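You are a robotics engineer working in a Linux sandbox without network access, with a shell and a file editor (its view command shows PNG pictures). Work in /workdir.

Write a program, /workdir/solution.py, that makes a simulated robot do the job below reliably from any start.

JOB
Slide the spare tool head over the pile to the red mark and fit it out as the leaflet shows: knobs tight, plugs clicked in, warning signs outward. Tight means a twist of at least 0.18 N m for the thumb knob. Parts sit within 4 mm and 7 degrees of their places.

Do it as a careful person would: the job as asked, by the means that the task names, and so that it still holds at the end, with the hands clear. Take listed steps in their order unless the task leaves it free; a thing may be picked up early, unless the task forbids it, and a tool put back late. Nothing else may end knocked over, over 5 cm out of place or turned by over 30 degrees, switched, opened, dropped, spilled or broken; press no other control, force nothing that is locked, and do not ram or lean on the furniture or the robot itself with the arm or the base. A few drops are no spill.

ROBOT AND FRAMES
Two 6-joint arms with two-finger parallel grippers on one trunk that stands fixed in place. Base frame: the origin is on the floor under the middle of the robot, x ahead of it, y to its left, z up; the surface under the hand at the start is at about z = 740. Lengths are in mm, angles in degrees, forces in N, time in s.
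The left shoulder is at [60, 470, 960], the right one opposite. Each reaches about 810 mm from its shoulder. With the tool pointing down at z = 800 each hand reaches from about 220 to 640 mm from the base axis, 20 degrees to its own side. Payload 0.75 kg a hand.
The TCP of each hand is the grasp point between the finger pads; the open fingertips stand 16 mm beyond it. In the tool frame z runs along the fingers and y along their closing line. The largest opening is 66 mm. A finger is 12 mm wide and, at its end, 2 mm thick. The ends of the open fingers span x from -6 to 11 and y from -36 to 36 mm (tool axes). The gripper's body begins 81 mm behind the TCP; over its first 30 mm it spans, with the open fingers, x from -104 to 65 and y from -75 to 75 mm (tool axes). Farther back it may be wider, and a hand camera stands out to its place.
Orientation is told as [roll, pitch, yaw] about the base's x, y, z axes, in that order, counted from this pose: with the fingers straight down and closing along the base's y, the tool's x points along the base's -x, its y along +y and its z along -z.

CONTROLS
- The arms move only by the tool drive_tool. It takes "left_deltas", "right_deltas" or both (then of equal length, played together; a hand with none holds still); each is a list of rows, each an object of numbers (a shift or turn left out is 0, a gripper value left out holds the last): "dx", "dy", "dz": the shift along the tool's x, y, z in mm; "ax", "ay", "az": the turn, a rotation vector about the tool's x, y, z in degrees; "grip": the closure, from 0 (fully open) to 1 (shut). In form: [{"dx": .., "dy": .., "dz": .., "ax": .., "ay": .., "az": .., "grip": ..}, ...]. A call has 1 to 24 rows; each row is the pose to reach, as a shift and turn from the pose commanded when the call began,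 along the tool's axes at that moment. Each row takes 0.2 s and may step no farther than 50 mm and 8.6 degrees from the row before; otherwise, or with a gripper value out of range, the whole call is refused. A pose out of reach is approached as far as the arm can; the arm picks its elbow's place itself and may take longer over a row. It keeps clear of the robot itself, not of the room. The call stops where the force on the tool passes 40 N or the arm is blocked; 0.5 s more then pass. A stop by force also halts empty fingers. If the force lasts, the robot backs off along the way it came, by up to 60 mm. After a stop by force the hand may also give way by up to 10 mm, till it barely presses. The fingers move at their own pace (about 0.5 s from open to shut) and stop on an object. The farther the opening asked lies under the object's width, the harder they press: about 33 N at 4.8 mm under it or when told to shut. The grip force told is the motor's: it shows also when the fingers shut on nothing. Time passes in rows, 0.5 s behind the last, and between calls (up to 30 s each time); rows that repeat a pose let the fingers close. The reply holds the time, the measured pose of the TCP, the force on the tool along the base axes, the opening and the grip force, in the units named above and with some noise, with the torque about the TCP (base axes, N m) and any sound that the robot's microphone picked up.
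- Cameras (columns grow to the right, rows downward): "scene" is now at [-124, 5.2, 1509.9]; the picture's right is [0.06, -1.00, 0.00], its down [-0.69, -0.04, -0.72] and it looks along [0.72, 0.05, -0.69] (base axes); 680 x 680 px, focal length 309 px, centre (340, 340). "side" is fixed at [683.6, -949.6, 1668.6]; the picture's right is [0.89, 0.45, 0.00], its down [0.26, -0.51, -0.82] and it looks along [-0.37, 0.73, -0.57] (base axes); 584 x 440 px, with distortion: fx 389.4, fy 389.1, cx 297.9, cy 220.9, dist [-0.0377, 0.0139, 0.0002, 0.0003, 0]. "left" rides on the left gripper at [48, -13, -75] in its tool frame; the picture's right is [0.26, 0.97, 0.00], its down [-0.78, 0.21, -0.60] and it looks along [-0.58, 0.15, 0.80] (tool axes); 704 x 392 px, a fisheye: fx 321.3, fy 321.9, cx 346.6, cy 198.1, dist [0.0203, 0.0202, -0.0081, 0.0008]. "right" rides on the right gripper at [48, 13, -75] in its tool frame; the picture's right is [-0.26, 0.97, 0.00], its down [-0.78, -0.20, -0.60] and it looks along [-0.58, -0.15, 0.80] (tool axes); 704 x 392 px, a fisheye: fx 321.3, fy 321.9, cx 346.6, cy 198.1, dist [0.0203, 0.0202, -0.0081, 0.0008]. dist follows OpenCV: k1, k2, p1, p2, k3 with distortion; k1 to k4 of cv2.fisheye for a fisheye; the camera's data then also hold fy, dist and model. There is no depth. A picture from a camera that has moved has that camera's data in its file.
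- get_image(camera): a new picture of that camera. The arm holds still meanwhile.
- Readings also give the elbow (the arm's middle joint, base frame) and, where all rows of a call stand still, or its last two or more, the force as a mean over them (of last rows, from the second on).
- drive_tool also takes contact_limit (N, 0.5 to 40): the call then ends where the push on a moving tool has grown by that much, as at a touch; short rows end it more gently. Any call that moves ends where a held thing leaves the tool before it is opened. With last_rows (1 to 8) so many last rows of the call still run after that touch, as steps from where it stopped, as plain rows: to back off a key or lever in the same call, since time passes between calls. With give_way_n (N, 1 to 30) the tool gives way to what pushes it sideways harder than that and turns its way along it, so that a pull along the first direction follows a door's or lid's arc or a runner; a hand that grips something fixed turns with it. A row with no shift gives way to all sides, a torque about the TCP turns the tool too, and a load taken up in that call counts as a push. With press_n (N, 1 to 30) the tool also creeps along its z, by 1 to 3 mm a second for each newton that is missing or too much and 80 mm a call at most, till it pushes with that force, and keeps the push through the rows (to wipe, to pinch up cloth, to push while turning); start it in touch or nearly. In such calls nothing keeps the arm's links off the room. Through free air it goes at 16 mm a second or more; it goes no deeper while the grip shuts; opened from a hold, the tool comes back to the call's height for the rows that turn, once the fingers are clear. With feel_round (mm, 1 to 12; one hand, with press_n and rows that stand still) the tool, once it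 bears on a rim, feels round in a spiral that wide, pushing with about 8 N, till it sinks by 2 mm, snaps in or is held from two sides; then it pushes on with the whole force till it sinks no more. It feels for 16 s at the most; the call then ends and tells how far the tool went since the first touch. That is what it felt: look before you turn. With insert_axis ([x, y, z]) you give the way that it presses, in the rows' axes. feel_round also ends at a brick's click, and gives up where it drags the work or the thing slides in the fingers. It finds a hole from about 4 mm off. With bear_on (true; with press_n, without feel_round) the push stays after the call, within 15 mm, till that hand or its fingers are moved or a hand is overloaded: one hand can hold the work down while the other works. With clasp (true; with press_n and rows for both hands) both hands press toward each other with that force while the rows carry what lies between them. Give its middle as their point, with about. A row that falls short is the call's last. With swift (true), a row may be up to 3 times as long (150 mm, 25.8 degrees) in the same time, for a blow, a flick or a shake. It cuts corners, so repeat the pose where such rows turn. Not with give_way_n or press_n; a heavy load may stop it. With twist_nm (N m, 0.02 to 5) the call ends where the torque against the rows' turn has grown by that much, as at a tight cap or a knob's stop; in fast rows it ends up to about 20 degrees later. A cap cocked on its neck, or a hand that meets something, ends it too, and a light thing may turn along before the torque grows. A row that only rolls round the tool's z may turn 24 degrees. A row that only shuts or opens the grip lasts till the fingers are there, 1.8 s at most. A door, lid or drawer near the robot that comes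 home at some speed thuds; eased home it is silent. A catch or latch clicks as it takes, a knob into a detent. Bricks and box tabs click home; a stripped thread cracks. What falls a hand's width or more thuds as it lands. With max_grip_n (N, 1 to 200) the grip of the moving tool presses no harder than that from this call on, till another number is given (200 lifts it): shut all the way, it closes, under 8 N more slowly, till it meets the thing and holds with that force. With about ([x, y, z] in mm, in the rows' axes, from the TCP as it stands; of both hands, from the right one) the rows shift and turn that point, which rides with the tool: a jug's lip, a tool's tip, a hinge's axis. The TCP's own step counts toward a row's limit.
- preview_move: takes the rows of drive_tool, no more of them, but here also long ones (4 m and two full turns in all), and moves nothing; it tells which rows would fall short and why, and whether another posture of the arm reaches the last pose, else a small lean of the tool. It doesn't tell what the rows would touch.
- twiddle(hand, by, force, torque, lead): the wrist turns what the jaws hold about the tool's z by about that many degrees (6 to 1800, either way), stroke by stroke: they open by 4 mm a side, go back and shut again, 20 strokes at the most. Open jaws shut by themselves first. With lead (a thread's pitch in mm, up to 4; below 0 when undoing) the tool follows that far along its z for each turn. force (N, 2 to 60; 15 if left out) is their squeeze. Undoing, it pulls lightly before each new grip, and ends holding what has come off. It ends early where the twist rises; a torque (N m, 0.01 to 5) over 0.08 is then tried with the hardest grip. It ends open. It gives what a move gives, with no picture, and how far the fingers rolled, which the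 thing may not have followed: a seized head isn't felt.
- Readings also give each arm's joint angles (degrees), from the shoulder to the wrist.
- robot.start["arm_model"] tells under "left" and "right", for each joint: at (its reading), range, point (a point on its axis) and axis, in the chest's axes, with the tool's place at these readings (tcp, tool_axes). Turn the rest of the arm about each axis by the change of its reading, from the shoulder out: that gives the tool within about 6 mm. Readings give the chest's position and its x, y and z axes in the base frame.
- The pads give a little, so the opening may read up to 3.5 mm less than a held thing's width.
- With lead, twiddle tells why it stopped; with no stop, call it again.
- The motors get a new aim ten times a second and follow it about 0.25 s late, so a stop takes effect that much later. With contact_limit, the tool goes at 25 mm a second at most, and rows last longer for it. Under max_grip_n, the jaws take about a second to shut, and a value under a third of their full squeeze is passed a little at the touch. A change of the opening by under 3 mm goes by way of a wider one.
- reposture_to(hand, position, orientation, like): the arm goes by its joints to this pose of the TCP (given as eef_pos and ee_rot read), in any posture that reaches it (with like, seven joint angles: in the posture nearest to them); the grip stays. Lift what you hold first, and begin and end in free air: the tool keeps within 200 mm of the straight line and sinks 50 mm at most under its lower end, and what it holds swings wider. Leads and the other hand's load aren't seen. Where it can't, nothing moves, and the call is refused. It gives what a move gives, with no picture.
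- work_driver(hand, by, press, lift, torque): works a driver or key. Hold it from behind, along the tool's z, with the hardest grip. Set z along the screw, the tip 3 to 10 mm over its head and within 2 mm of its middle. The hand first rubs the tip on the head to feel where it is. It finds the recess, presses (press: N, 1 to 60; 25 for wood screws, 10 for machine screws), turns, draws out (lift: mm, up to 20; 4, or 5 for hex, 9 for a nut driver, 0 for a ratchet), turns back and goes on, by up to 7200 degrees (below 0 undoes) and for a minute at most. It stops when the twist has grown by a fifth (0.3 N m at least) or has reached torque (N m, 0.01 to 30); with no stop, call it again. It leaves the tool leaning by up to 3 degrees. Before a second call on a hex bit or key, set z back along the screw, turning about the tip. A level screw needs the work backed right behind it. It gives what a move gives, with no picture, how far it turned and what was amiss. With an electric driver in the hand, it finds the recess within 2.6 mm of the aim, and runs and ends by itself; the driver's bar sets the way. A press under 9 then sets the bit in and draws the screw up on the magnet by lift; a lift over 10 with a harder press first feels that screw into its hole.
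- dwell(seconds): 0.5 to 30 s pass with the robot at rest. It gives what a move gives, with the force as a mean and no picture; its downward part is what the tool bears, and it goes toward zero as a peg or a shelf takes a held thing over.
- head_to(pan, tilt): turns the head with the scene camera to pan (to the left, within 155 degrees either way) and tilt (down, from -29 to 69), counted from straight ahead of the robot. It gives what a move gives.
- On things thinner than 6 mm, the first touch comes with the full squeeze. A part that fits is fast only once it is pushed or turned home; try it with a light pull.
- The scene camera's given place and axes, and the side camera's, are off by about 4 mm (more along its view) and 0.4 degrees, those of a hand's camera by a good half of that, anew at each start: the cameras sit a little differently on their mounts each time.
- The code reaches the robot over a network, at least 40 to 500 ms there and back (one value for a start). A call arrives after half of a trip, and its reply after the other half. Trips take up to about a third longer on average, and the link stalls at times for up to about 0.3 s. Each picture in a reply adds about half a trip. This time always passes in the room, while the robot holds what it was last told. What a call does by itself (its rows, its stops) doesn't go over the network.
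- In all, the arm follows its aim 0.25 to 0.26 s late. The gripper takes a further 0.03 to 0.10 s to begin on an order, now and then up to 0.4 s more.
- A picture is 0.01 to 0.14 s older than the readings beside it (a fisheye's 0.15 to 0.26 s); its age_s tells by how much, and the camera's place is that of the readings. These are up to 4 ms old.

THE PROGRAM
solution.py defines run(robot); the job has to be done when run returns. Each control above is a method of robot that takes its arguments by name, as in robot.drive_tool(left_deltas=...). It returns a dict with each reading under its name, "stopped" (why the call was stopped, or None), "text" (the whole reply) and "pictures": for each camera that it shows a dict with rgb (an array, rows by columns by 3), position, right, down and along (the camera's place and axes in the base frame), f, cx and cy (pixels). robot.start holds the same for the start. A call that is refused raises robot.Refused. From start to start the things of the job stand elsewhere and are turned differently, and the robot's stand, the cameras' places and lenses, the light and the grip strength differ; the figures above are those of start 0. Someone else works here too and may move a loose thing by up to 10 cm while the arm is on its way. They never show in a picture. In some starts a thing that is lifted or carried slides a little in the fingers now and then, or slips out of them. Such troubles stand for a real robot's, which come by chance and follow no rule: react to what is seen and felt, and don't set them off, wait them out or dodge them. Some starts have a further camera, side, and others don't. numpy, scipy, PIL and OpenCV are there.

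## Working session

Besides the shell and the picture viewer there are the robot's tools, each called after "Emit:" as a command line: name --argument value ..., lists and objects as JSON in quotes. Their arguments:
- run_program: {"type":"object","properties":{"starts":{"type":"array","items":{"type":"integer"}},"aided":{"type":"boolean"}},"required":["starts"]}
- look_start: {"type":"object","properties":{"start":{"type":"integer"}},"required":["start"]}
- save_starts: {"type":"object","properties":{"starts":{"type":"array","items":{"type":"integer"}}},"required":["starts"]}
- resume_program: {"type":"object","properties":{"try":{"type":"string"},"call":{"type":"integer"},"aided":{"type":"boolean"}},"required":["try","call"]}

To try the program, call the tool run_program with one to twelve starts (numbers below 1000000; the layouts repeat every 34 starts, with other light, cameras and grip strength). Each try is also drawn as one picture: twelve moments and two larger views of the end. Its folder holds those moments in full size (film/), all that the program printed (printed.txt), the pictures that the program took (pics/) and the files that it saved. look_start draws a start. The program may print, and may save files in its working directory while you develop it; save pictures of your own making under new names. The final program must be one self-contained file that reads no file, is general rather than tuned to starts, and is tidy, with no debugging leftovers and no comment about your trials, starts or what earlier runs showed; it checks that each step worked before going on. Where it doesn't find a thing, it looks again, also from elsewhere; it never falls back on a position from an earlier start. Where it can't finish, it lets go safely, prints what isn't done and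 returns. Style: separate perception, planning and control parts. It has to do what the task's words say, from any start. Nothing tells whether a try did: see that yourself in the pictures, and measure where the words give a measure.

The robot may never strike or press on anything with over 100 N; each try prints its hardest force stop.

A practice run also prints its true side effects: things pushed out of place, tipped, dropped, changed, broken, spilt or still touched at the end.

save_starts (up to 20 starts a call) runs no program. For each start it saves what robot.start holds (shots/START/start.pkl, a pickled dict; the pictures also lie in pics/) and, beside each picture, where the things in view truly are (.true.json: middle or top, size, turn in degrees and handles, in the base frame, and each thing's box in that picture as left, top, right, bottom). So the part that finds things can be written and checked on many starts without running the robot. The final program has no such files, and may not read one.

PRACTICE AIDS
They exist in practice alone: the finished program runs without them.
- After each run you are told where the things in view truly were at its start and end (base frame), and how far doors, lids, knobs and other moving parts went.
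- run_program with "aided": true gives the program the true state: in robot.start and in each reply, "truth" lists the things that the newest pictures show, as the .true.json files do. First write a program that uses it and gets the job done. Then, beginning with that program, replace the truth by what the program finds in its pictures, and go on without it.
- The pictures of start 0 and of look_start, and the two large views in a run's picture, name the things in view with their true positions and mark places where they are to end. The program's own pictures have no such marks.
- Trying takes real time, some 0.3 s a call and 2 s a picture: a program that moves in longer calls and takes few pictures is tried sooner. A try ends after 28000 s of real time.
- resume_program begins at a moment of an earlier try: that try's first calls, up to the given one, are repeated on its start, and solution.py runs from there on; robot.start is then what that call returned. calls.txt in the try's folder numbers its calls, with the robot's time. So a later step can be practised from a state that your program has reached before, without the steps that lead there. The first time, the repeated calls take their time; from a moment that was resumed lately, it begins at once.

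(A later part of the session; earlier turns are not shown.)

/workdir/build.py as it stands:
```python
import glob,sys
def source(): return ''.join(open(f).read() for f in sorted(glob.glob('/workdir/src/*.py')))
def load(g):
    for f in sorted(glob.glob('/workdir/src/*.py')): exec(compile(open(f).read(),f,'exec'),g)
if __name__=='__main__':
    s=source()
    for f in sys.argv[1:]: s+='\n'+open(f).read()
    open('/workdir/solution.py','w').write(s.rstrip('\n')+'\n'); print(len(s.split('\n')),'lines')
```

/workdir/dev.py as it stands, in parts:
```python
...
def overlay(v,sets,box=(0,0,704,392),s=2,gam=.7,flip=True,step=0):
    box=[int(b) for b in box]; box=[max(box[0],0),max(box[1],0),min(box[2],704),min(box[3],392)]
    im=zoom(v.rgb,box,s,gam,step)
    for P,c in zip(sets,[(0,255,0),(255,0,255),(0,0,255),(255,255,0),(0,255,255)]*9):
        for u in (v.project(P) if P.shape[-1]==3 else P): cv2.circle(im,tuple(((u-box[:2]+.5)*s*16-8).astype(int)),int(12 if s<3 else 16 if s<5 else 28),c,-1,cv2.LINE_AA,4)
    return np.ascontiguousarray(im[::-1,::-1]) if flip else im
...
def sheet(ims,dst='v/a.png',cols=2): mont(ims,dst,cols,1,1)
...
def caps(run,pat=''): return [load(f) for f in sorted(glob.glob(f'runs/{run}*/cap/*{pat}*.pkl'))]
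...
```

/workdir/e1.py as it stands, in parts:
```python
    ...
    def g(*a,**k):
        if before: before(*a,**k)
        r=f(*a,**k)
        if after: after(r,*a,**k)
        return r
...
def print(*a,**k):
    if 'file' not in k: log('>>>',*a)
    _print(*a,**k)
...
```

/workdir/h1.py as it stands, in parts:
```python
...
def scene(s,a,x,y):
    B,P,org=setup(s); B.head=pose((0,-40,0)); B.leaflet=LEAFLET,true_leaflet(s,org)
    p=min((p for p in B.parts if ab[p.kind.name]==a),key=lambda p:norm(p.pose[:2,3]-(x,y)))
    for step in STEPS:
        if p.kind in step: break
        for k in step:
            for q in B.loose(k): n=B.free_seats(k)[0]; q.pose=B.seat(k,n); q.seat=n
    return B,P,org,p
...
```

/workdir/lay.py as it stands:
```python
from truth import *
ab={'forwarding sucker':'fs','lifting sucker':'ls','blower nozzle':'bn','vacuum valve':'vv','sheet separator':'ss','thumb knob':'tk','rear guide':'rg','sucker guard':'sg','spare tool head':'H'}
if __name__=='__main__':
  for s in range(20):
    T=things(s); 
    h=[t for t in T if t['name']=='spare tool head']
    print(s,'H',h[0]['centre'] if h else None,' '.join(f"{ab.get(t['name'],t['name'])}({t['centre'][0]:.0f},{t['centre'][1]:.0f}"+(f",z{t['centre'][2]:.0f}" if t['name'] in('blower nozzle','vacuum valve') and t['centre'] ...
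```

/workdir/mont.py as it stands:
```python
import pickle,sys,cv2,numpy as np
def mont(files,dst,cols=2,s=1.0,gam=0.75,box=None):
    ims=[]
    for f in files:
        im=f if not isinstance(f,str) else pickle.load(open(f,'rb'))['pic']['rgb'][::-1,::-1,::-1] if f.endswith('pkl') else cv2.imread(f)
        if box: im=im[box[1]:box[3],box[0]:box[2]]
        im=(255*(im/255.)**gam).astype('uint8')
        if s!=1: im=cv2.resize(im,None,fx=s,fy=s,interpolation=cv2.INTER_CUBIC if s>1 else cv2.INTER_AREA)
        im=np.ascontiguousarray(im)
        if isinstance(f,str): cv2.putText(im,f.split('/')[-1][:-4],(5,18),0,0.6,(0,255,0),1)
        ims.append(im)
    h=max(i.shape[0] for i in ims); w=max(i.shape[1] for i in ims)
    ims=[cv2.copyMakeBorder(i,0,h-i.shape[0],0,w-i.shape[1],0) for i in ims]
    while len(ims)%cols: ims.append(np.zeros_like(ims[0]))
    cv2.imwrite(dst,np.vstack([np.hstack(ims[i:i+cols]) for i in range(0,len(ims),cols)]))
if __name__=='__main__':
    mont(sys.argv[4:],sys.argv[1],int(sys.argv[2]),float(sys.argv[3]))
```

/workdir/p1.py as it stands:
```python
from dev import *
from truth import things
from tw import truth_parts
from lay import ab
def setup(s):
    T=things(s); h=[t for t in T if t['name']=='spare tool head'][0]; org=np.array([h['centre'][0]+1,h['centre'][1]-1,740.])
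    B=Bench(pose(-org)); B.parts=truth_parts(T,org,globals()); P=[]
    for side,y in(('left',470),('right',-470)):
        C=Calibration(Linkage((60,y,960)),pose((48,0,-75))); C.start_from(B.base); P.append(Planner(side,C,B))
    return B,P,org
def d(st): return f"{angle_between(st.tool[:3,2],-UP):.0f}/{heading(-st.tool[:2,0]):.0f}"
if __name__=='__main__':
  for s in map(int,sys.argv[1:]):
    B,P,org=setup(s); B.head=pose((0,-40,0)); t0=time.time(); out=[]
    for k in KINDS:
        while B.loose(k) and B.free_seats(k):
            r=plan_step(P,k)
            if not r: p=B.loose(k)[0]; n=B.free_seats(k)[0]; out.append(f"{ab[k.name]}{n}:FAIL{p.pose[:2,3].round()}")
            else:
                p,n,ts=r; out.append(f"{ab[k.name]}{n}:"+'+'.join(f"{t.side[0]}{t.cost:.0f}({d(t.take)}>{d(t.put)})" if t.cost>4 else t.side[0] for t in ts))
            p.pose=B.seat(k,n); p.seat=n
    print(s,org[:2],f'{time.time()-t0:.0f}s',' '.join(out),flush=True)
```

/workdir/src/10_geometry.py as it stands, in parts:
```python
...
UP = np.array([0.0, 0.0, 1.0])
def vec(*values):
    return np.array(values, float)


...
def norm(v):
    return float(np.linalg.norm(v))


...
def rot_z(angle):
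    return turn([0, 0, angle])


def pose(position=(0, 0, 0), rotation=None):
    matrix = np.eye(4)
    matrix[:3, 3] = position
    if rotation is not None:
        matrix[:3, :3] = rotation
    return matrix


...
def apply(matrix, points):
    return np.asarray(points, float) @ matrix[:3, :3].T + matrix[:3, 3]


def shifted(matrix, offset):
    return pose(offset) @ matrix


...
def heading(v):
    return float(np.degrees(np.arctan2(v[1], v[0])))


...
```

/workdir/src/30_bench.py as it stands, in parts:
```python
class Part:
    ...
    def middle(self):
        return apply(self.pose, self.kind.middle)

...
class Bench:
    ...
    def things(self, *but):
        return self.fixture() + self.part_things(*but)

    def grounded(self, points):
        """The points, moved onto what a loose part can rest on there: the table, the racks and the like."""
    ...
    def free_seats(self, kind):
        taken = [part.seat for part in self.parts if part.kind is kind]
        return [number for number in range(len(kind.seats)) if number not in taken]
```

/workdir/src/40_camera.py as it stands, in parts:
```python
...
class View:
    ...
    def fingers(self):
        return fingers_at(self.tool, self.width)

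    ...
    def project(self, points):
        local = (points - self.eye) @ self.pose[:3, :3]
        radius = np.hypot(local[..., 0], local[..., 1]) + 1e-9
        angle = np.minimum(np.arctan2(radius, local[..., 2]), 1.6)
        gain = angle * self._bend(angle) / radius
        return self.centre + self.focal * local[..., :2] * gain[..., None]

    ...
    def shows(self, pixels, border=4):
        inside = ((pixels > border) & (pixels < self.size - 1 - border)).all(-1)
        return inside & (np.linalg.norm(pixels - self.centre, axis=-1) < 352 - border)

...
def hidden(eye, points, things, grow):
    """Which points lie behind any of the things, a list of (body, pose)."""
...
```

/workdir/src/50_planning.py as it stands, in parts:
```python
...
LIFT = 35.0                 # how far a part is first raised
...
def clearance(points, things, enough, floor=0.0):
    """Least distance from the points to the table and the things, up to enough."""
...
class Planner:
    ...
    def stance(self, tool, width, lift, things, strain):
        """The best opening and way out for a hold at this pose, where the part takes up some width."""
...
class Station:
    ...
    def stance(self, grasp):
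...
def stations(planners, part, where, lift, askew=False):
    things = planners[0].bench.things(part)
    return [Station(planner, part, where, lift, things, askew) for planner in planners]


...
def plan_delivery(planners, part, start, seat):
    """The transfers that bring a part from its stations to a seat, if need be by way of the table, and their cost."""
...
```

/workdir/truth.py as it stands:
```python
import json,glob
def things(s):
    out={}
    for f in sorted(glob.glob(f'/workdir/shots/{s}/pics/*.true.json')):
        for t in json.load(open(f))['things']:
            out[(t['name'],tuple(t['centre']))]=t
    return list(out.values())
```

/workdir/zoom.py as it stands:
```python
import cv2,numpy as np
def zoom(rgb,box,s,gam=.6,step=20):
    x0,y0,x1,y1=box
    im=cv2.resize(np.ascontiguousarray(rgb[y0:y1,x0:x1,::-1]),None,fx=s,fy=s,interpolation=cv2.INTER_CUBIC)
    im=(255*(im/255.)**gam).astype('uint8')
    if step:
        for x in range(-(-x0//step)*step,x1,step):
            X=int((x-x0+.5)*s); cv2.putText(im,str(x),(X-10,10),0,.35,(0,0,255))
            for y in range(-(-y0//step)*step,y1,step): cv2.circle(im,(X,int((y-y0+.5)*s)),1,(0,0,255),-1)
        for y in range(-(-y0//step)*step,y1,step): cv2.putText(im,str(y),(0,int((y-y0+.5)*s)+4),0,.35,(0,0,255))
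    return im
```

View /workdir/v/a.png

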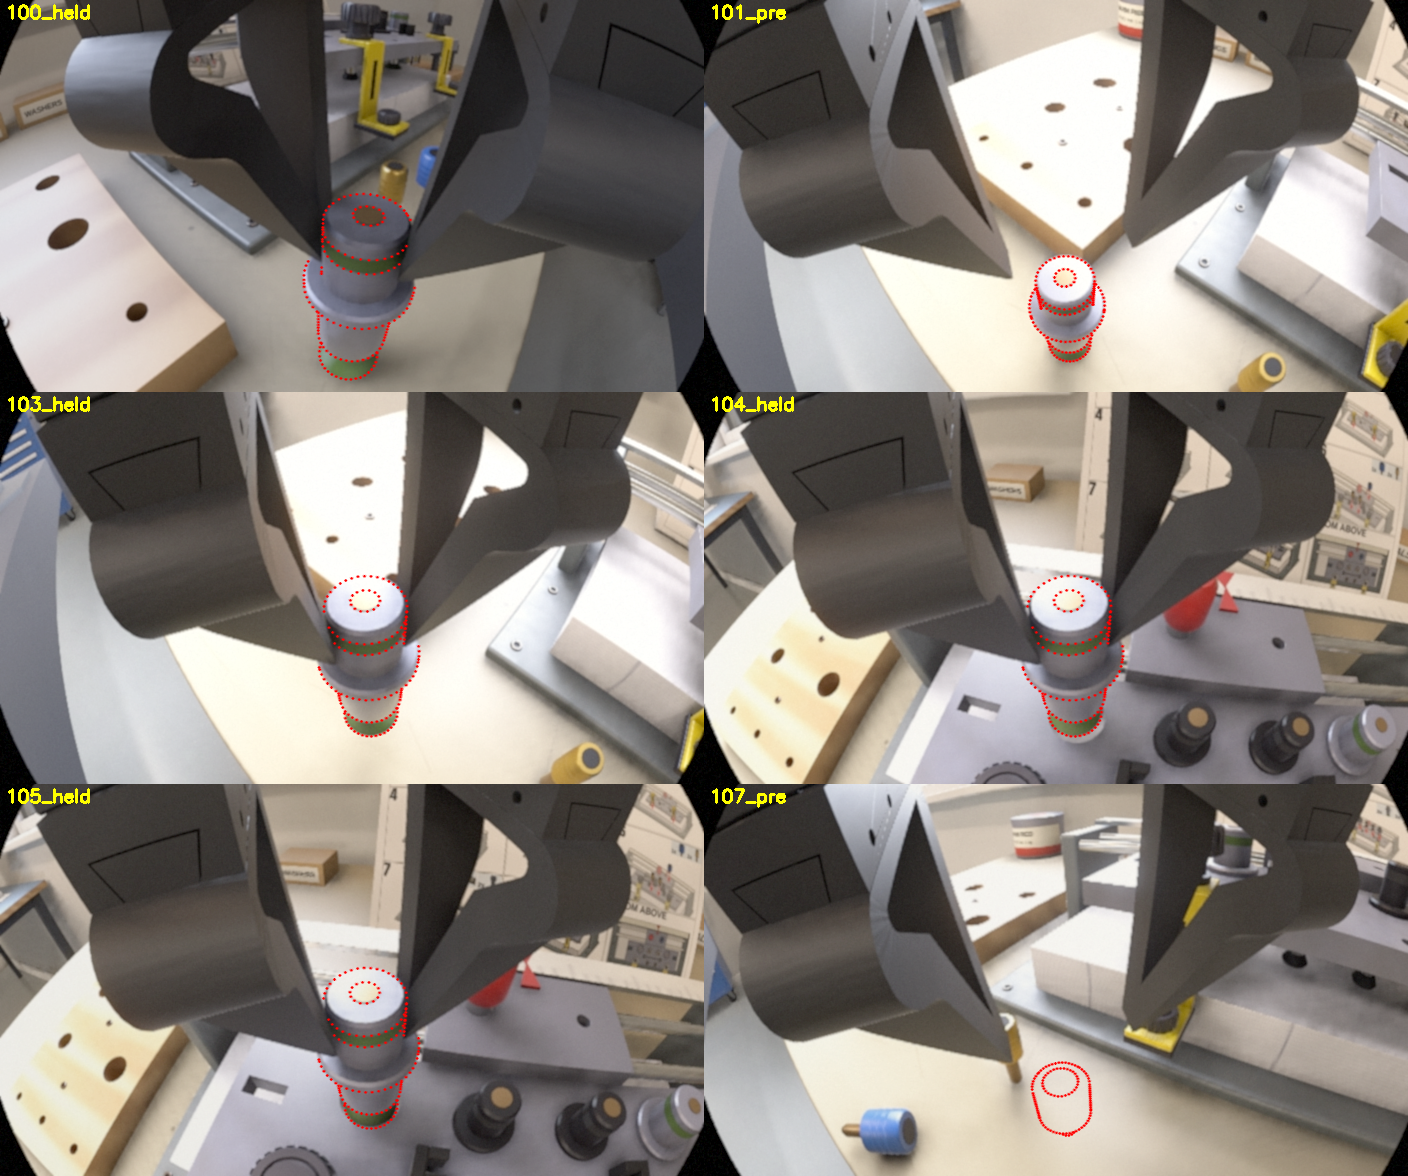

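```bash
cd /workdir && cat src/40_camera.py; cat sv.py s1.py
```

```text
# =============================================================================
# Perception: pictures, and fitting a body's edges to them
# =============================================================================

class View:
    """One picture of a hand camera. Its pose is the best belief and may be refined."""

    def __init__(self, picture, width=0.0):
        self.width = width              # the hand's opening
        self.mount = np.eye(4)          # the camera in the tool's frame
        self.rgb = np.ascontiguousarray(picture["rgb"])
        self.focal = vec(picture["f"], picture["fy"])
        self.centre = vec(picture["cx"], picture["cy"])
        self.warp = np.array(picture["dist"], float)
        u, _, vt = np.linalg.svd(np.c_[picture["right"], picture["down"], picture["along"]])
        self.read_pose = pose(picture["position"], u @ vt)
        self.pose = self.read_pose.copy()
        self.tone = np.log(cv2.GaussianBlur(self.rgb.astype(np.float32), (0, 0), 0.7) + 20)
        self.light = (self.rgb.astype(np.float32) / 255) ** 2.2
        self.size = vec(self.rgb.shape[1], self.rgb.shape[0])
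        self._grain = {}

    @property
    def eye(self):
        return self.pose[:3, 3]

    @property
    def tool(self):
        return self.pose @ inverse(self.mount)

    def fingers(self):
        return fingers_at(self.tool, self.width)

    def _bend(self, angle):
        a2, k = angle * angle, self.warp
        return 1 + a2 * (k[0] + a2 * (k[1] + a2 * (k[2] + a2 * k[3])))

    def project(self, points):
        local = (points - self.eye) @ self.pose[:3, :3]
        radius = np.hypot(local[..., 0], local[..., 1]) + 1e-9
        angle = np.minimum(np.arctan2(radius, local[..., 2]), 1.6)
        gain = angle * self._bend(angle) / radius
        return self.centre + self.focal * local[..., :2] * gain[..., None]

    def rays(self, pixels):
        flat = (np.asarray(pixels, float) - self.centre) / self.focal
        radius = np.linalg.norm(flat, axis=-1, keepdims=True) + 1e-9
        angle = radius
        for _ in range(6):
            angle = radius / self._bend(angle)
        local = np.concatenate([flat / radius * np.sin(angle), np.cos(angle)], -1)
        return local @ self.pose[:3, :3].T

    def on_level(self, pixels, z):
        rays = self.rays(pixels)
        return self.eye + rays * ((z - self.eye[2]) / np.minimum(rays[..., 2:], -1e-3))

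    def shows(self, pixels, border=4):
        inside = ((pixels > border) & (pixels < self.size - 1 - border)).all(-1)
        return inside & (np.linalg.norm(pixels - self.centre, axis=-1) < 352 - border)

    def grain(self, blur):
        """Edge direction (as a doubled angle) per pixel, saturating with contrast."""
        if blur not in self._grain:
            gx = cv2.Sobel(self.tone, cv2.CV_32F, 1, 0, scale=1 / 8)
            gy = cv2.Sobel(self.tone, cv2.CV_32F, 0, 1, scale=1 / 8)
            xx, xy, yy = (gx * gx).mean(2), (gx * gy).mean(2), (gy * gy).mean(2)
            field = np.dstack([xx - yy, 2 * xy]) / (xx + yy + 0.03 ** 2)[..., None]
            self._grain[blur] = cv2.GaussianBlur(field, (0, 0), blur) if blur else field
        return self._grain[blur]


def sample(image, pixels):
    """Bilinear samples of an image at an array of pixels of any shape."""
    flat = pixels.reshape(-1, 2).astype(np.float32)
    padded = np.zeros((-(-len(flat) // 1024) * 1024, 2), np.float32)
    padded[:len(flat)] = flat
    out = cv2.remap(image, padded.reshape(-1, 1024, 2), None, cv2.INTER_LINEAR,
                    borderMode=cv2.BORDER_REPLICATE)
    return out.reshape(len(padded), -1)[:len(flat)].reshape(pixels.shape[:-1] + (-1,))


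def hidden(eye, points, things, grow):
    """Which points lie behind any of the things, a list of (body, pose)."""
    mask = np.zeros(len(points), bool)
    for body, where in things:
        back = inverse(where)
        mask |= body.hides(apply(back, eye), apply(back, points), grow)
    return mask


def depth_image(view, things, coarseness=3):
    """For each pixel, how far the view reaches before it meets one of the things, a little grown."""
    pixels = np.stack(np.meshgrid(*[np.arange((coarseness - 1) / 2, size, coarseness) for size in view.size]), -1)
    rays = view.rays(pixels.reshape(-1, 2))
    depth = np.full(len(rays), 5000.0)
    for body, where in things:
        eye, local = apply(inverse(where), view.eye), rays @ where[:3, :3]
        near = np.linalg.norm(np.cross(local, body.middle - eye), axis=1) < body.radius + 2
        depth[near] = np.minimum(depth[near], body.entries(eye, local[near], 1.0).min(0))
    depth = cv2.erode(depth.reshape(pixels.shape[:2]).astype(np.float32), np.ones((2, 2)))
    return cv2.resize(depth, None, fx=coarseness, fy=coarseness, interpolation=cv2.INTER_NEAREST)


def visible_edges(view, things, screens=(), grow=1.0):
    """Edge samples of the things that neither they nor the screens hide from the view."""
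    points, tangents = [], []
    for body, where in things:
        p, t = body.outline(apply(inverse(where), view.eye))
        points.append(apply(where, p))
        tangents.append(t @ where[:3, :3].T)
    points, tangents = np.vstack(points), np.vstack(tangents)
    keep = view.shows(view.project(points))
    keep &= np.abs((unit(points - view.eye) * tangents).sum(1)) < 0.97
    points, tangents = points[keep], tangents[keep]
    keep = ~hidden(view.eye, points, things, -0.15) & ~hidden(view.eye, points, screens, grow)
    return points[keep], tangents[keep]


def edge_normals(view, points, tangents):
    pixels = view.project(points)
    along = unit(view.project(points + 0.2 * tangents) - pixels)
    return pixels, np.stack([-along[..., 1], along[..., 0]], -1)


def edge_agreement(view, pixels, normals, blur=0):
    """Per sample, from -1 to 1: does the picture have an edge of that direction there?"""
    field = sample(view.grain(blur), pixels)
    nx, ny = normals[..., 0], normals[..., 1]
    return (field[..., 0] * (nx * nx - ny * ny) + field[..., 1] * 2 * nx * ny) * view.shows(pixels)


def nearest_edges(view, pixels, normals, reach):
    """Offset along each normal to the likeliest edge within reach, and its weight."""
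    steps = np.arange(-np.ceil(reach) - 1.5, np.ceil(reach) + 1.6, 0.5)
    line = pixels[:, None] + steps[:, None] * normals[:, None]
    along = np.stack([normals[:, 1], -normals[:, 0]], -1)[:, None]
    rows = [sample(view.tone, line + k * along) for k in (-1, 0, 1)]
    mean = sum(rows) / 3
    across = np.sqrt(((mean[:, 2:] - mean[:, :-2]) ** 2).mean(2))
    aside = np.sqrt((((rows[2] - rows[0]) / 2)[:, 1:-1] ** 2).mean(2))
    low, mid, high = across[:, :-2], across[:, 1:-1], across[:, 2:]
    clarity = (mid ** 2 - 2 * aside[:, 1:-1] ** 2).clip(0) / (mid ** 2 + 0.035 ** 2)
    merit = clarity * mid ** 0.25 * ((mid >= low) & (mid > high))
    merit = merit * np.exp(-0.5 * (steps[2:-2] / (0.7 * reach)) ** 2)
    i, k = np.arange(len(pixels)), merit.argmax(1)
    offsets = steps[2:-2][k]
    for _ in range(2):
        offsets = offsets + edge_centres(view, pixels + offsets[:, None] * normals, normals)
    return offsets, clarity[i, k] * (merit[i, k] > 0)


def edge_centres(view, pixels, normals):
    """Offset along each normal to the middle of the step in light that lies near the pixel."""
    steps = np.arange(-2, 2.1, 0.5)
    line = pixels[:, None] + np.r_[steps - 0.25, 2.25][:, None] * normals[:, None]
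    along = np.stack([normals[:, 1], -normals[:, 0]], -1)[:, None]
    rises = np.diff(sum(sample(view.light, line + k * along) for k in (-1, 0, 1)), axis=1)
    weights = (rises * rises[:, 3:6].sum(1, keepdims=True)).sum(2).clip(0) ** 2 + 1e-15
    return weights @ steps / weights.sum(1)


class Fit:
    """Result of an edge fit: the motion found, and how well the picture bears it out."""

    def __init__(self, motion, support, count, covariance):
        self.motion, self.support, self.count = motion, support, count
        self.covariance = covariance
        self.spread = np.sqrt(np.diag(covariance).clip(0))


def fit_edges(view, points, tangents, pivot, freedom, reaches=(6, 4, 3, 2, 1.5, 1.5)):
    """Move edge samples rigidly till they lie on the picture's edges.

    freedom is a 6 x n matrix: its columns are the twists about the pivot that are
    allowed, each as large as one standard deviation of what is known beforehand.
    """
    count = freedom.shape[1]
    state, covariance, support = np.zeros(count), freedom @ freedom.T, 0.0
    if len(points) < 8:
        return Fit(np.eye(4), 0.0, len(points), covariance)
    for reach in reaches:
        motion = nudged(np.eye(4), freedom @ state, pivot)
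        moved = apply(motion, points)
        pixels, normals = edge_normals(view, moved, tangents @ motion[:3, :3].T)
        offsets, weights = nearest_edges(view, pixels, normals, reach)
        weights = weights * view.shows(pixels)
        pull = np.stack([((view.project(moved + 0.1 * axis) - pixels) * normals).sum(1) * 10
                         for axis in np.eye(3)], 1)
        lever = moved - apply(motion, pivot)
        slope = np.c_[pull, np.radians(np.cross(lever, pull))] @ freedom
        change = np.zeros(count)
        for _ in range(4):
            miss = offsets - slope @ change
            trust = weights / (1 + (miss / (0.45 * reach)) ** 2) ** 2 / max(1.0, 0.5 * reach) ** 2
            info = slope.T @ (slope * trust[:, None]) + np.eye(count)
            change = np.linalg.solve(info, slope.T @ (trust * offsets) - state)
        state += change
        support = float(np.mean(weights * (np.abs(offsets - slope @ change) < 1.0)))
        covariance = freedom @ np.linalg.solve(info, freedom.T)
    return Fit(nudged(np.eye(4), freedom @ state, pivot), support, len(points), covariance)


def best_swing(view, points, tangents, spans, step, blur):
    """Search turns about the eye that bring the edge samples onto edges; best first."""
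    pixels, normals = edge_normals(view, points, tangents)
    axes = view.pose[:3, :3].T
    flow = np.stack([view.project(apply(nudged(np.eye(4), np.r_[0, 0, 0, axis], view.eye), points))
                     - pixels for axis in axes], -1)
    grids = [np.arange(-round(s / d), round(s / d) + 1) * d
             for s, d in zip(spans, (step, step, 2 * step))]
    turns = np.stack(np.meshgrid(*grids, indexing="ij"), -1).reshape(-1, 3)
    scores = np.concatenate([
        edge_agreement(view, pixels + np.einsum("pij,tj->tpi", flow, part), normals, blur).mean(1)
        for part in np.array_split(turns, 1 + len(turns) * len(points) // 400000)])
    best = []
    for i in np.argsort(-scores)[:200]:
        if len(best) < 3 and all(norm(turns[i] - other) > 4 * step for other in best):
            best.append(turns[i])
    return [nudged(np.eye(4), np.r_[0, 0, 0, t @ axes], view.eye) for t in best]

from dev import *
from truth import things
from tw import truth_parts
from lay import ab
RUNS={12:'027_start12',**{s:f'028_start{s}/' for s in(0,2,4,6,7,11,16,17)}}
def data(s):
    T=things(s)
    if s==12: T.append(dict(name='sheet separator',centre=[657,-468,774],yaw=-137))
    h=[t for t in T if t['name']=='spare tool head'][0]; org=np.array([h['centre'][0]+1,h['centre'][1]-1,740.])
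    V=[load(f) for f in sorted(glob.glob(f'runs/{RUNS[s]}/cap/*.pkl'))]
    V=[v for v in V if v.d['fit'] or 'sv' in v.name]
    B=Bench(pose(-org)); return B,V,truth_parts(T,org,globals())
from sv import *
for s in map(int,sys.argv[1:]):
    B,V,P=data(s); t0=time.time(); S=Survey(B.fixture())
    for v in V: S.add(v)
    t1=time.time(); L=S.leaflet(); print('==',s,len(S.views),round(t1-t0,1),'leaf',round(S.ls,2),L is not None and (L[:2,3].round(),round(heading(L[:,0]),1)),round(time.time()-t1,1)); t0=time.time()
    known=B.fixture()+[(LEAFLET,L)]*(L is not None); out=[]
    for k in [GUIDE,GUARD,SEPARATOR,VALVE,NOZZLE,KNOB,FORWARDER,LIFTER]:
        F=S.find(k,len(k.seats),known); o=f'{ab[k.name]}{S.log}'
        if len(F)<len(k.seats): F+=S.find(k,len(k.seats)-len(F),known+[(k.body,w) for w in F],True); o+=f'lying{S.log}'
        for w in F:
            p=min(P,key=lambda p:norm(apply(p.pose,p.kind.bulk)-apply(w,k.bulk))); d=norm(apply(p.pose,p.kind.bulk)-apply(w,k.bulk)); known.append((k.body,w))
            if d>2.5 or p.kind is not k: o+=f' BAD{d:.0f}{ab[p.kind.name]}{w[:3,3].round()}'
        if len(F)<len(k.seats): o+=' MISSING'
        out.append(o.replace(', ',' ').replace('0.','.'))
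    print('  ',' '.join(out),round(time.time()-t0,1))
```

```bash
cd /workdir && sed -n 95,252p src/10_geometry.py; cat src/20_models.py src/15_linkage.py
```

```text
    def __init__(self, step):
        self.step = step            # spacing of the edge samples
        self.hulls = []             # (plane normals, plane offsets)
        self.drums = []             # upright cylinders: x, y, radius, z0, z1
        self.flanks = []            # cone flanks: x, y, r0, z0, r1, z1
        self.hull_corners = []
        self.points, self.tangents = np.zeros((0, 3)), np.zeros((0, 3))
        self.faces = np.zeros((0, 2, 3))    # the normals beside an edge that shows only in outline
        self.corners = np.zeros((0, 3))

    def _add_edge(self, points, tangents, faces=0.0):
        self.points = np.vstack([self.points, points])
        self.tangents = np.vstack([self.tangents, tangents])
        self.faces = np.vstack([self.faces, faces + np.zeros((len(points), 2, 3))])

    def _include(self, corners):
        self.corners = np.vstack([self.corners, corners])
        self.half = np.ptp(self.corners, axis=0) / 2
        self.middle, self.radius = self.corners.min(0) + self.half, norm(self.half)

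    def lines(self, corners, closed=False):
        corners = np.array(corners, float)
        ends = np.roll(corners, -1, 0) if closed else corners[1:]
        for a, b in zip(corners, ends):
            count = max(1, round(norm(b - a) / self.step))
            share = (np.arange(count)[:, None] + 0.5) / count
            self._add_edge(a + share * (b - a), np.tile(unit(b - a), (count, 1)))
        return self

    def rectangle(self, xs, ys, z):
        return self.lines([(xs[i], ys[j], z) for i, j in ((0, 0), (1, 0), (1, 1), (0, 1))], True)

    def circle(self, x, y, z, radius, slopes=np.zeros((2, 2))):
        """A level circle. With the (outward, upward) normals beside it, it shows only in outline."""
        count = max(14, round(2 * np.pi * radius / min(self.step, 3.0)))
        a = np.arange(count) * 2 * np.pi / count
        out = np.c_[np.cos(a), np.sin(a), 0 * a]
        self._add_edge((x, y, z) + radius * out, np.cross(UP, out),
                       out[:, None] * slopes[:, :1] + UP * slopes[:, 1:])
        return self

    def hull(self, corners):
        planes = np.unique(ConvexHull(corners).equations.round(6), axis=0)
        self.hulls.append((planes[:, :3], -planes[:, 3]))
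        self.hull_corners.append(corners)
        self._include(corners)
        return self

    def box(self, xs, ys, zs, edges=True):
        self.hull(np.array(list(itertools.product(xs, ys, zs)), float))
        if edges:
            self.rectangle(xs, ys, zs[0]).rectangle(xs, ys, zs[1])
            for x, y in itertools.product(xs, ys):
                self.lines([(x, y, zs[0]), (x, y, zs[1])])
        return self

    def lathe(self, profile, x=0.0, y=0.0):
        """A turned solid, from points (radius, z, colour from there on) that run upward."""
        points = vec((0, profile[0][1]), *[point[:2] for point in profile], (0, profile[-1][1]))
        slopes = unit(np.diff(points, axis=0)[:, ::-1] * (1, -1))
        for i, (radius, z, colour) in enumerate(profile):
            same = colour == profile[max(i - 1, 0)][2]
            self.circle(x, y, z, radius, slopes[i:i + 2] * same)
            self._include([(x + u * radius, y + v * radius, z) for u in (1, -1) for v in (1, -1)])
        for (r0, z0, _), (r1, z1, _) in zip(profile, profile[1:]):
            if z1 > z0 + 0.7:
                self.flanks.append((x, y, r0, z0, r1, z1))
                slices = 1 + int(min(abs(r1 - r0) / 1.6, (z1 - z0) / 1.4))
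                zs, rs = np.linspace(z0, z1, slices + 1), np.linspace(r0, r1, slices + 1)
                self.drums += [(x, y, min(rs[i:i + 2]), *zs[i:i + 2]) for i in range(slices)]
        return self

    def strip(self, section, half):
        """The edges of a section of (x, z) points, drawn out by half to either side."""
        for side in (half, -half):
            self.lines([(x, side, z) for x, z in section], True)
        for x, z in section:
            self.lines([(x, -half, z), (x, half, z)])
        return self

    def outline(self, eye):
        """Edge samples and their tangents, with the flanks' outlines as seen from eye."""
        shown = np.einsum("pfi,pi->pf", self.faces, eye - self.points).prod(1) <= 0
        points, tangents = [self.points[shown]], [self.tangents[shown]]
        for x, y, r0, z0, r1, z1 in self.flanks:
            count = round((z1 - z0) / self.step)
            away = vec(eye[0] - x, eye[1] - y)
            cosine = (r0 + (r1 - r0) * (eye[2] - z0) / (z1 - z0)) / (norm(away) + 1e-9)
            if count == 0 or abs(cosine) > 0.95:
                continue
            share = (np.arange(count)[:, None] + 0.5) / count
            for sign in (1, -1):
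                a = np.arctan2(away[1], away[0]) + sign * np.arccos(cosine)
                low, high = (vec(x + r * np.cos(a), y + r * np.sin(a), z)
                             for r, z in ((r0, z0), (r1, z1)))
                points.append(low + share * (high - low))
                tangents.append(np.tile(unit(high - low), (count, 1)))
        return np.vstack(points), np.vstack(tangents)

    def entries(self, eye, rays, grow=0.0):
        """For each solid, the multiple of each ray at which it enters (inf: it misses)."""
        found = []
        with np.errstate(divide="ignore", invalid="ignore"):
            for normals, offsets in self.hulls:
                rate = rays @ normals.T + 1e-12
                reach = (offsets + grow - normals @ eye) / rate
                near = np.where(rate < 0, reach, 0).max(1).clip(0)
                far = np.where(rate > 0, reach, np.inf).min(1)
                found.append(np.where(near < far, near, np.inf)[None])
            if self.drums:
                x, y, radius, z0, z1 = np.array(self.drums).T[:, :, None]
                dx, dy = eye[0] - x, eye[1] - y
                a = rays[:, 0] ** 2 + rays[:, 1] ** 2 + 1e-12
                b = dx * rays[:, 0] + dy * rays[:, 1]
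                root = np.sqrt(b * b - a * (dx * dx + dy * dy - (radius + grow) ** 2))
                low, high = (z0 - grow - eye[2]) / rays[:, 2], (z1 + grow - eye[2]) / rays[:, 2]
                near = np.maximum((-b - root) / a, np.minimum(low, high)).clip(0)
                far = np.minimum((-b + root) / a, np.maximum(low, high))
                found.append(np.where(near < far, near, np.inf))
        return np.vstack(found)

    def hides(self, eye, points, grow):
        return self.entries(eye, points - eye, grow).min(0) < 1.0

    def skin(self, spacing):
        """Points spread over the outer surface, with the solids' edges among them."""
        found = []
        for corners in self.hull_corners:
            for a, b, c in corners[ConvexHull(corners).simplices]:
                count = int(2 * max(norm(b - a), norm(c - a), norm(c - b)) / spacing) + 1
                i, j = np.triu_indices(count + 1)
                found.append(a + np.outer(i, b - a) / count + np.outer(count - j, c - a) / count)
        for x, y, radius, z0, z1 in self.drums:
            a, z = np.meshgrid(np.linspace(0, 2 * np.pi, 24), np.linspace(z0, z1, 12))
            found.append(np.c_[x + radius * np.cos(a.ravel()), y + radius * np.sin(a.ravel()), z.ravel()])
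        points = np.vstack(found)
        points = points[self.distance(points) > -0.01]
        points = points[np.argsort(-np.linalg.norm(points - points.mean(0), axis=1))]
        return points[np.unique(np.floor(points / spacing), axis=0, return_index=True)[1]]

    def distance(self, points):
        """Distance from each point to the nearest solid (negative inside)."""
        least = np.full(len(points), np.inf)
        for normals, offsets in self.hulls:
            over = points @ normals.T - offsets
            if len(offsets) == 6:
                gap = np.linalg.norm(over.clip(0), axis=1) + over.max(1).clip(None, 0)
            else:
                gap = over.max(1)
            least = np.minimum(least, gap)
        for x, y, radius, z0, z1 in self.drums:
            out = np.hypot(points[:, 0] - x, points[:, 1] - y) - radius
            off = np.maximum(z0 - points[:, 2], points[:, 2] - z1)
            gap = np.hypot(out.clip(0), off.clip(0)) + np.maximum(out, off).clip(None, 0)
            least = np.minimum(least, gap)
        return least



# =============================================================================
# Models: the hand, the fixture and the parts
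# =============================================================================

SIDES = ("left", "right")
OPENING = 66.0
PINCH = vec(2.5, 0, 6)          # the middle of the pads, in the tool's frame


def make_finger():
    """The finger on the tool's +y side, at an opening of 0."""
    finger = Body(3.0)
    finger.hull(vec((7.7, 0.3, 15.6), (-2, 0.2, 15.2), (7.5, 1.2, 15.6), (-2, 1.2, 15.2),
                    (19, 5.8, -40), (19.2, 24.3, -40), (-27, 7, -52), (-23, 25, -42),
                    (19, 8, -60), (19, 26, -60), (-22, 8, -60), (-22, 26, -60)))
    finger.hull(vec(*[(x, y, z) for x, z in ((18, -39), (25, -45), (27.3, -51), (25, -57), (18, -61))
                      for y in (1.7 - 0.103 * z, 26.2)]))
    finger.box((-21, 19), (8, 26.2), (-82, -60), edges=False)
    finger.lines([(19, 5.8, -39.7), (7.7, 0.3, 15.6), (-2, 0.2, 15.0), (-25.5, 6.7, -48.5)])
    finger.lines([(7.5, 1.1, 15.8), (19.2, 24.3, -40)])
    return finger


def make_palm():
    """The left gripper's body with its two cameras; the right one is its mirror image."""
    palm = Body(10.0)
    palm.hull(vec(*[(x, side * y, z) for x, y in ((21, 75), (-27, 75), (-37, 20))
                    for side in (1, -1) for z in (-101, -80)]))
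    palm.hull(vec(*[(x, y, z) for x, z in ((20, -100), (42, -79), (55, -69), (65, -83), (52, -94))
                    for y in (-25, -4)]))
    palm.hull(vec(*[(x, y, z) for x, z in ((-30, -112), (-64, -117), (-103, -101), (-112, -123),
                                           (-70, -143), (-30, -130)) for y in (-22, 22)]))
    palm.box((-32, 20), (-22, 22), (-150, -101)).box((-26, 26), (-27, 27), (-215, -150))
    return palm


FINGER = make_finger()
FINGER_SKIN = FINGER.skin(6.0)
PALM_SKINS = {"left": make_palm().skin(11.0)}
PALM_SKINS["right"] = PALM_SKINS["left"] * (1, -1, 1)


def fingers_at(tool, width):
    """Both fingers as (body, pose); the second one is the mirror image of the first."""
    return [(FINGER, tool @ pose((0, side * width / 2, 0), np.diag([1, side, 1]))) for side in (1, -1)]


def finger_skins(width):
    return np.vstack([apply(where, FINGER_SKIN) for _, where in fingers_at(np.eye(4), width)])


DOWNWARD = np.diag([-1.0, 1.0, -1.0])       # the tool's axes at roll, pitch and yaw 0


def leaning(azimuth, lean):
    """Tool axes with the fingers pointing down and, by lean, toward an azimuth."""
    return rot_z(azimuth) @ rot_y(-lean) @ DOWNWARD


class Linkage:
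    """One arm's joints: waist, shoulder, elbow, forearm roll, wrist pitch, wrist roll."""

    UPPER, FORE, HAND = vec(59.55, 0, 300), 300.0, 199.8
    AXES = np.eye(3)[[2, 1, 1, 2, 1, 2]]
    FULL_STRETCH = 605.4    # from the shoulder to the wrist
    STRETCH = 602.0         # the most that is planned for

    def __init__(self, shoulder):
        self.shoulder = np.array(shoulder, float)

    def frames(self, joints):
        """The frame of each joint, and last that of the tool."""
        links = [0 * UP, self.UPPER, 0 * UP, self.FORE * UP, 0 * UP, self.HAND * UP]
        chain = [pose(self.shoulder)]
        for axis, angle, link in zip(self.AXES, joints, links):
            chain.append(chain[-1] @ pose(rotation=turn(axis * angle)) @ pose(link))
        return chain

    def tool(self, joints):
        return self.frames(joints)[-1]

    def jacobian(self, joints):
        """Twist of the tool per degree of each joint."""
        *frames, tool = self.frames(joints)
        axes = np.array([f[:3, :3] @ axis for f, axis in zip(frames, self.AXES)])
        levers = tool[:3, 3] - np.array([f[:3, 3] for f in frames])
        return np.c_[np.radians(np.cross(axes, levers)), axes].T

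    def wrist(self, tools):
        """The wrist's place as seen from the shoulder; takes stacks of poses too."""
        return tools[..., :3, 3] - self.HAND * tools[..., :3, 2] - self.shoulder

    def stretch(self, tools):
        return np.linalg.norm(self.wrist(tools), axis=-1)

    def joints(self, tools):
        """Joint angles, elbow up, for a pose or a stack of poses."""
        x, y, z = np.moveaxis(self.wrist(tools), -1, 0)
        a, b, c = norm(self.UPPER), self.FORE, self.stretch(tools)
        crank = np.arctan2(self.UPPER[0], self.UPPER[2])
        waist = np.arctan2(y, x)
        rise = np.arccos(np.clip((a * a + c * c - b * b) / (2 * a * c), -1, 1))
        shoulder = np.arctan2(np.hypot(x, y), z) - rise - crank
        elbow = np.arccos(np.clip((c * c - a * a - b * b) / (2 * a * b), -1, 1)) + crank
        forearm = Rotation.from_euler("ZY", np.stack([waist, shoulder + elbow], -1)).as_matrix()
        m = np.swapaxes(forearm, -1, -2) @ tools[..., :3, :3]
        return np.degrees(np.stack([
            waist, shoulder, elbow, np.arctan2(m[..., 1, 2], m[..., 0, 2]),
            np.arccos(m[..., 2, 2].clip(-1, 1)), np.arctan2(m[..., 2, 1], -m[..., 2, 0])], -1))

    def strain(self, tools, most=1.0):
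        """How awkward the poses are: 0 when easy, inf out of reach or near a joint's end."""
        _, shoulder, elbow, *wrist = np.moveaxis(self.joints(tools), -1, 0)
        roll, pitch, spin = np.abs(wrist)
        stretch = (self.stretch(tools) - 545) / (self.STRETCH - 545)
        loads = np.array([stretch, stretch, stretch, (shoulder - 55) / 13, (elbow - 135) / 17, (roll - 50) / 55,
                          (32 - pitch) / 18, (pitch - 105) / 17, (spin - 110) / 58])
        return np.where(loads.max(0) <= most, (loads.clip(0) ** 2).sum(0) + (roll + spin) / 200, np.inf)

    def pulled_in(self, tool, spare):
        """The pose, drawn level toward the shoulder as far as the reach demands."""
        wrist = self.wrist(tool)
        room = np.sqrt((self.STRETCH - spare) ** 2 - wrist[2] ** 2)
        level = wrist * (1, 1, 0)
        return shifted(tool, -unit(level) * max(0.0, norm(level) - room))
```

```bash
cd /workdir && python -c "
from dev import *
V=[v for v in caps('032_start19') if int(v.name[:3])>=99]
c=vec(-36,202,31); ims=[]
for v in sorted(V,key=lambda v:norm(v.eye-c))[:16]:
    u=v.project(c[None])[0]
    if v.shows(u[None],40)[0] and not hidden(v.eye,c[None],v.fingers(),1)[0]:
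        im=overlay(v,[c[None]],(u[0]-80,u[1]-60,u[0]+80,u[1]+60),s=3); cv2.putText(im,v.name,(5,18),0,.6,(0,255,255),2); ims.append(cv2.resize(im,(480,360)))
sheet(ims[:6],cols=3)
"
```

```text
(no output)
```

View /workdir/v/a.png

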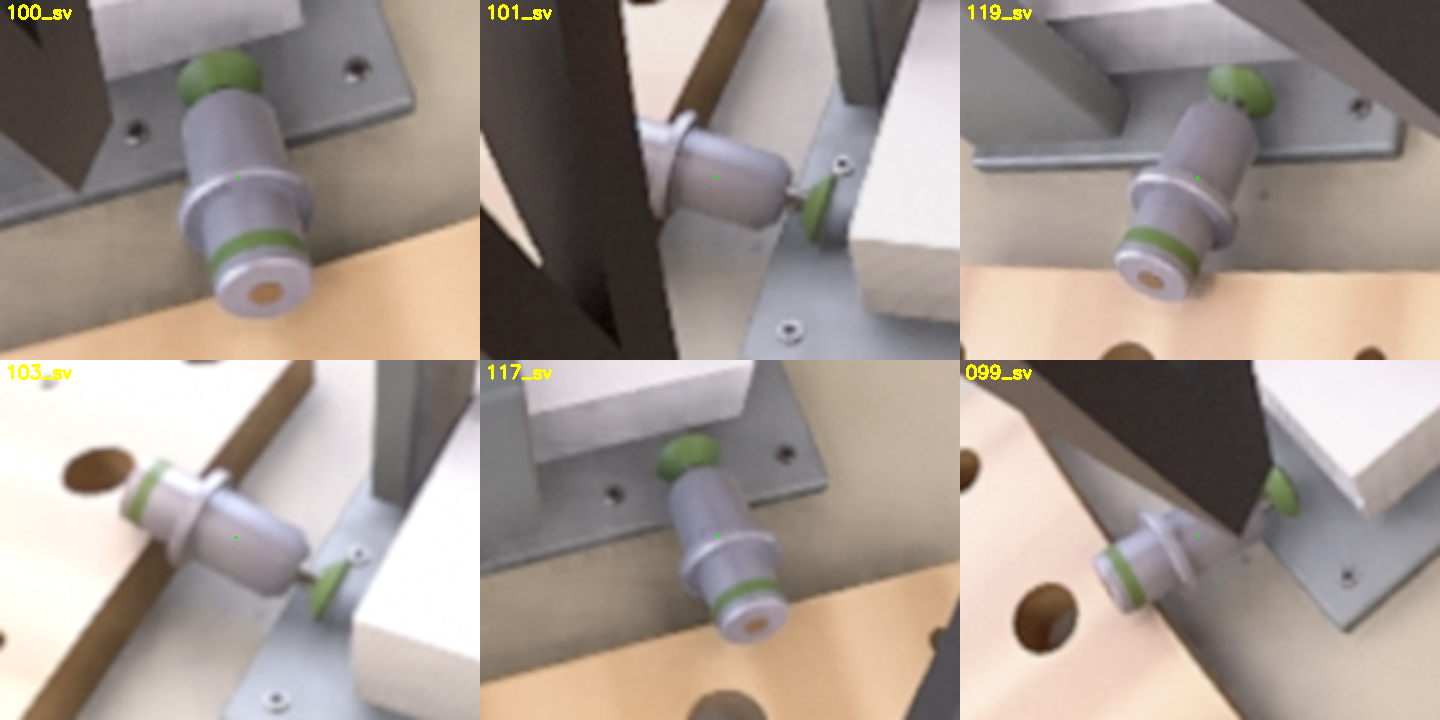

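```bash
cd /workdir && cat > m1.py <<'EOF'
"monte carlo: plans for fallen parts. python m1.py kind n seed"
from h1 import *
def fallen(rng,a):
    while True:
        s=int(rng.choice([1,2,3,5,6,8,9,10,13,14,15,16,17,18,19])); B,P,org,p=scene(s,a,*rng.uniform(-300,300,2))
        k=p.kind; rest=k.rests[rng.integers(1,len(k.rests))]
        o=[q for q in B.parts if q.seat is None and q is not p]
        if rng.random()<.5: c=p.pose[:2,3]+rng.normal(0,45,2)
        else: c=p.pose[:2,3]+rng.random()*(vec(-60,-40)-p.pose[:2,3])+rng.normal(0,45,2)
        W=pose(rotation=rot_z(rng.uniform(0,360)))@rest; W=shifted(W,np.r_[c-apply(W,k.bulk)[:2],0])
        sk=apply(W,k.skin); g=B.grounded(sk)[:,2]
        if np.ptp(g)>0 or sk[:,0].min()<-240: continue
        W=shifted(W,g[0]*UP)
        if clearance(apply(W,k.skin)+.3*UP,B.things(p)+[B.leaflet],5,-9)<0.05: continue
        p.pose=W; return s,B,P,p
if __name__=='__main__':
  rng=np.random.default_rng(int(sys.argv[3])); a=sys.argv[1]; bad=0; T=[]
  for i in range(int(sys.argv[2])):
    s,B,P,p=fallen(rng,a); t0=time.time(); st=stations(P,p,p.pose,LIFT,True)
    res=[plan_delivery(P,p,st,n) for n in B.free_seats(p.kind)[:1]]; ts,c=res[0]; T.append(time.time()-t0)
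    if c==np.inf:
        bad+=1; n=sum(q.stance(g).cost<np.inf for q in st for g in range(len(q.floor)))
        print(' FAIL',s,p.middle.round(),'axis',round(heading(p.pose[:3,2])),'rest',p.pose[2,:3].round(1),'D',[round(norm((p.middle-q.calibration.shoulder)[:2])) for q in P],'takes',n,flush=True)
  print(a,'failed',bad,'of',len(T),'time',np.round([np.median(T),max(T)]))
EOF
python build.py >/dev/null; (timeout 560 python m1.py vv 16 1 > m_a.txt; ) & (timeout 280 python m1.py fs 14 1 > m_b.txt; timeout 280 python m1.py rg 14 1 >> m_b.txt); wait; cat m_a.txt m_b.txt
```

```text
 FAIL 9 [-110.   14.   12.] axis 58 rest [-1.  0.  0.] D [541, 597] takes 2
 FAIL 5 [189. 289.  12.] axis -50 rest [-1.  0.  0.] D [628, 1035] takes 0
 FAIL 17 [ -5. 129.  57.] axis -59 rest [-1.  0.  0.] D [533, 751] takes 0
 FAIL 18 [-153.    5.   12.] axis 174 rest [-1.  0.  0.] D [525, 567] takes 0
 FAIL 16 [242. 323.  12.] axis -68 rest [-1.  0.  0.] D [695, 1017] takes 0
vv failed 5 of 16 time [ 4. 16.]
 FAIL 18 [223. 197.  15.] axis -61 rest [-1.   0.   0.1] D [700, 948] takes 0
 FAIL 1 [139. 112.  15.] axis -132 rest [-1.   0.   0.1] D [731, 830] takes 0
 FAIL 16 [245. 372.  15.] axis -68 rest [-1.   0.   0.1] D [687, 1056] takes 0
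 FAIL 19 [  2. 126.  61.] axis 12 rest [-1.   0.   0.1] D [605, 673] takes 0
fs failed 4 of 14 time [ 5. 18.]
rg failed 0 of 14 time [3. 6.]
```

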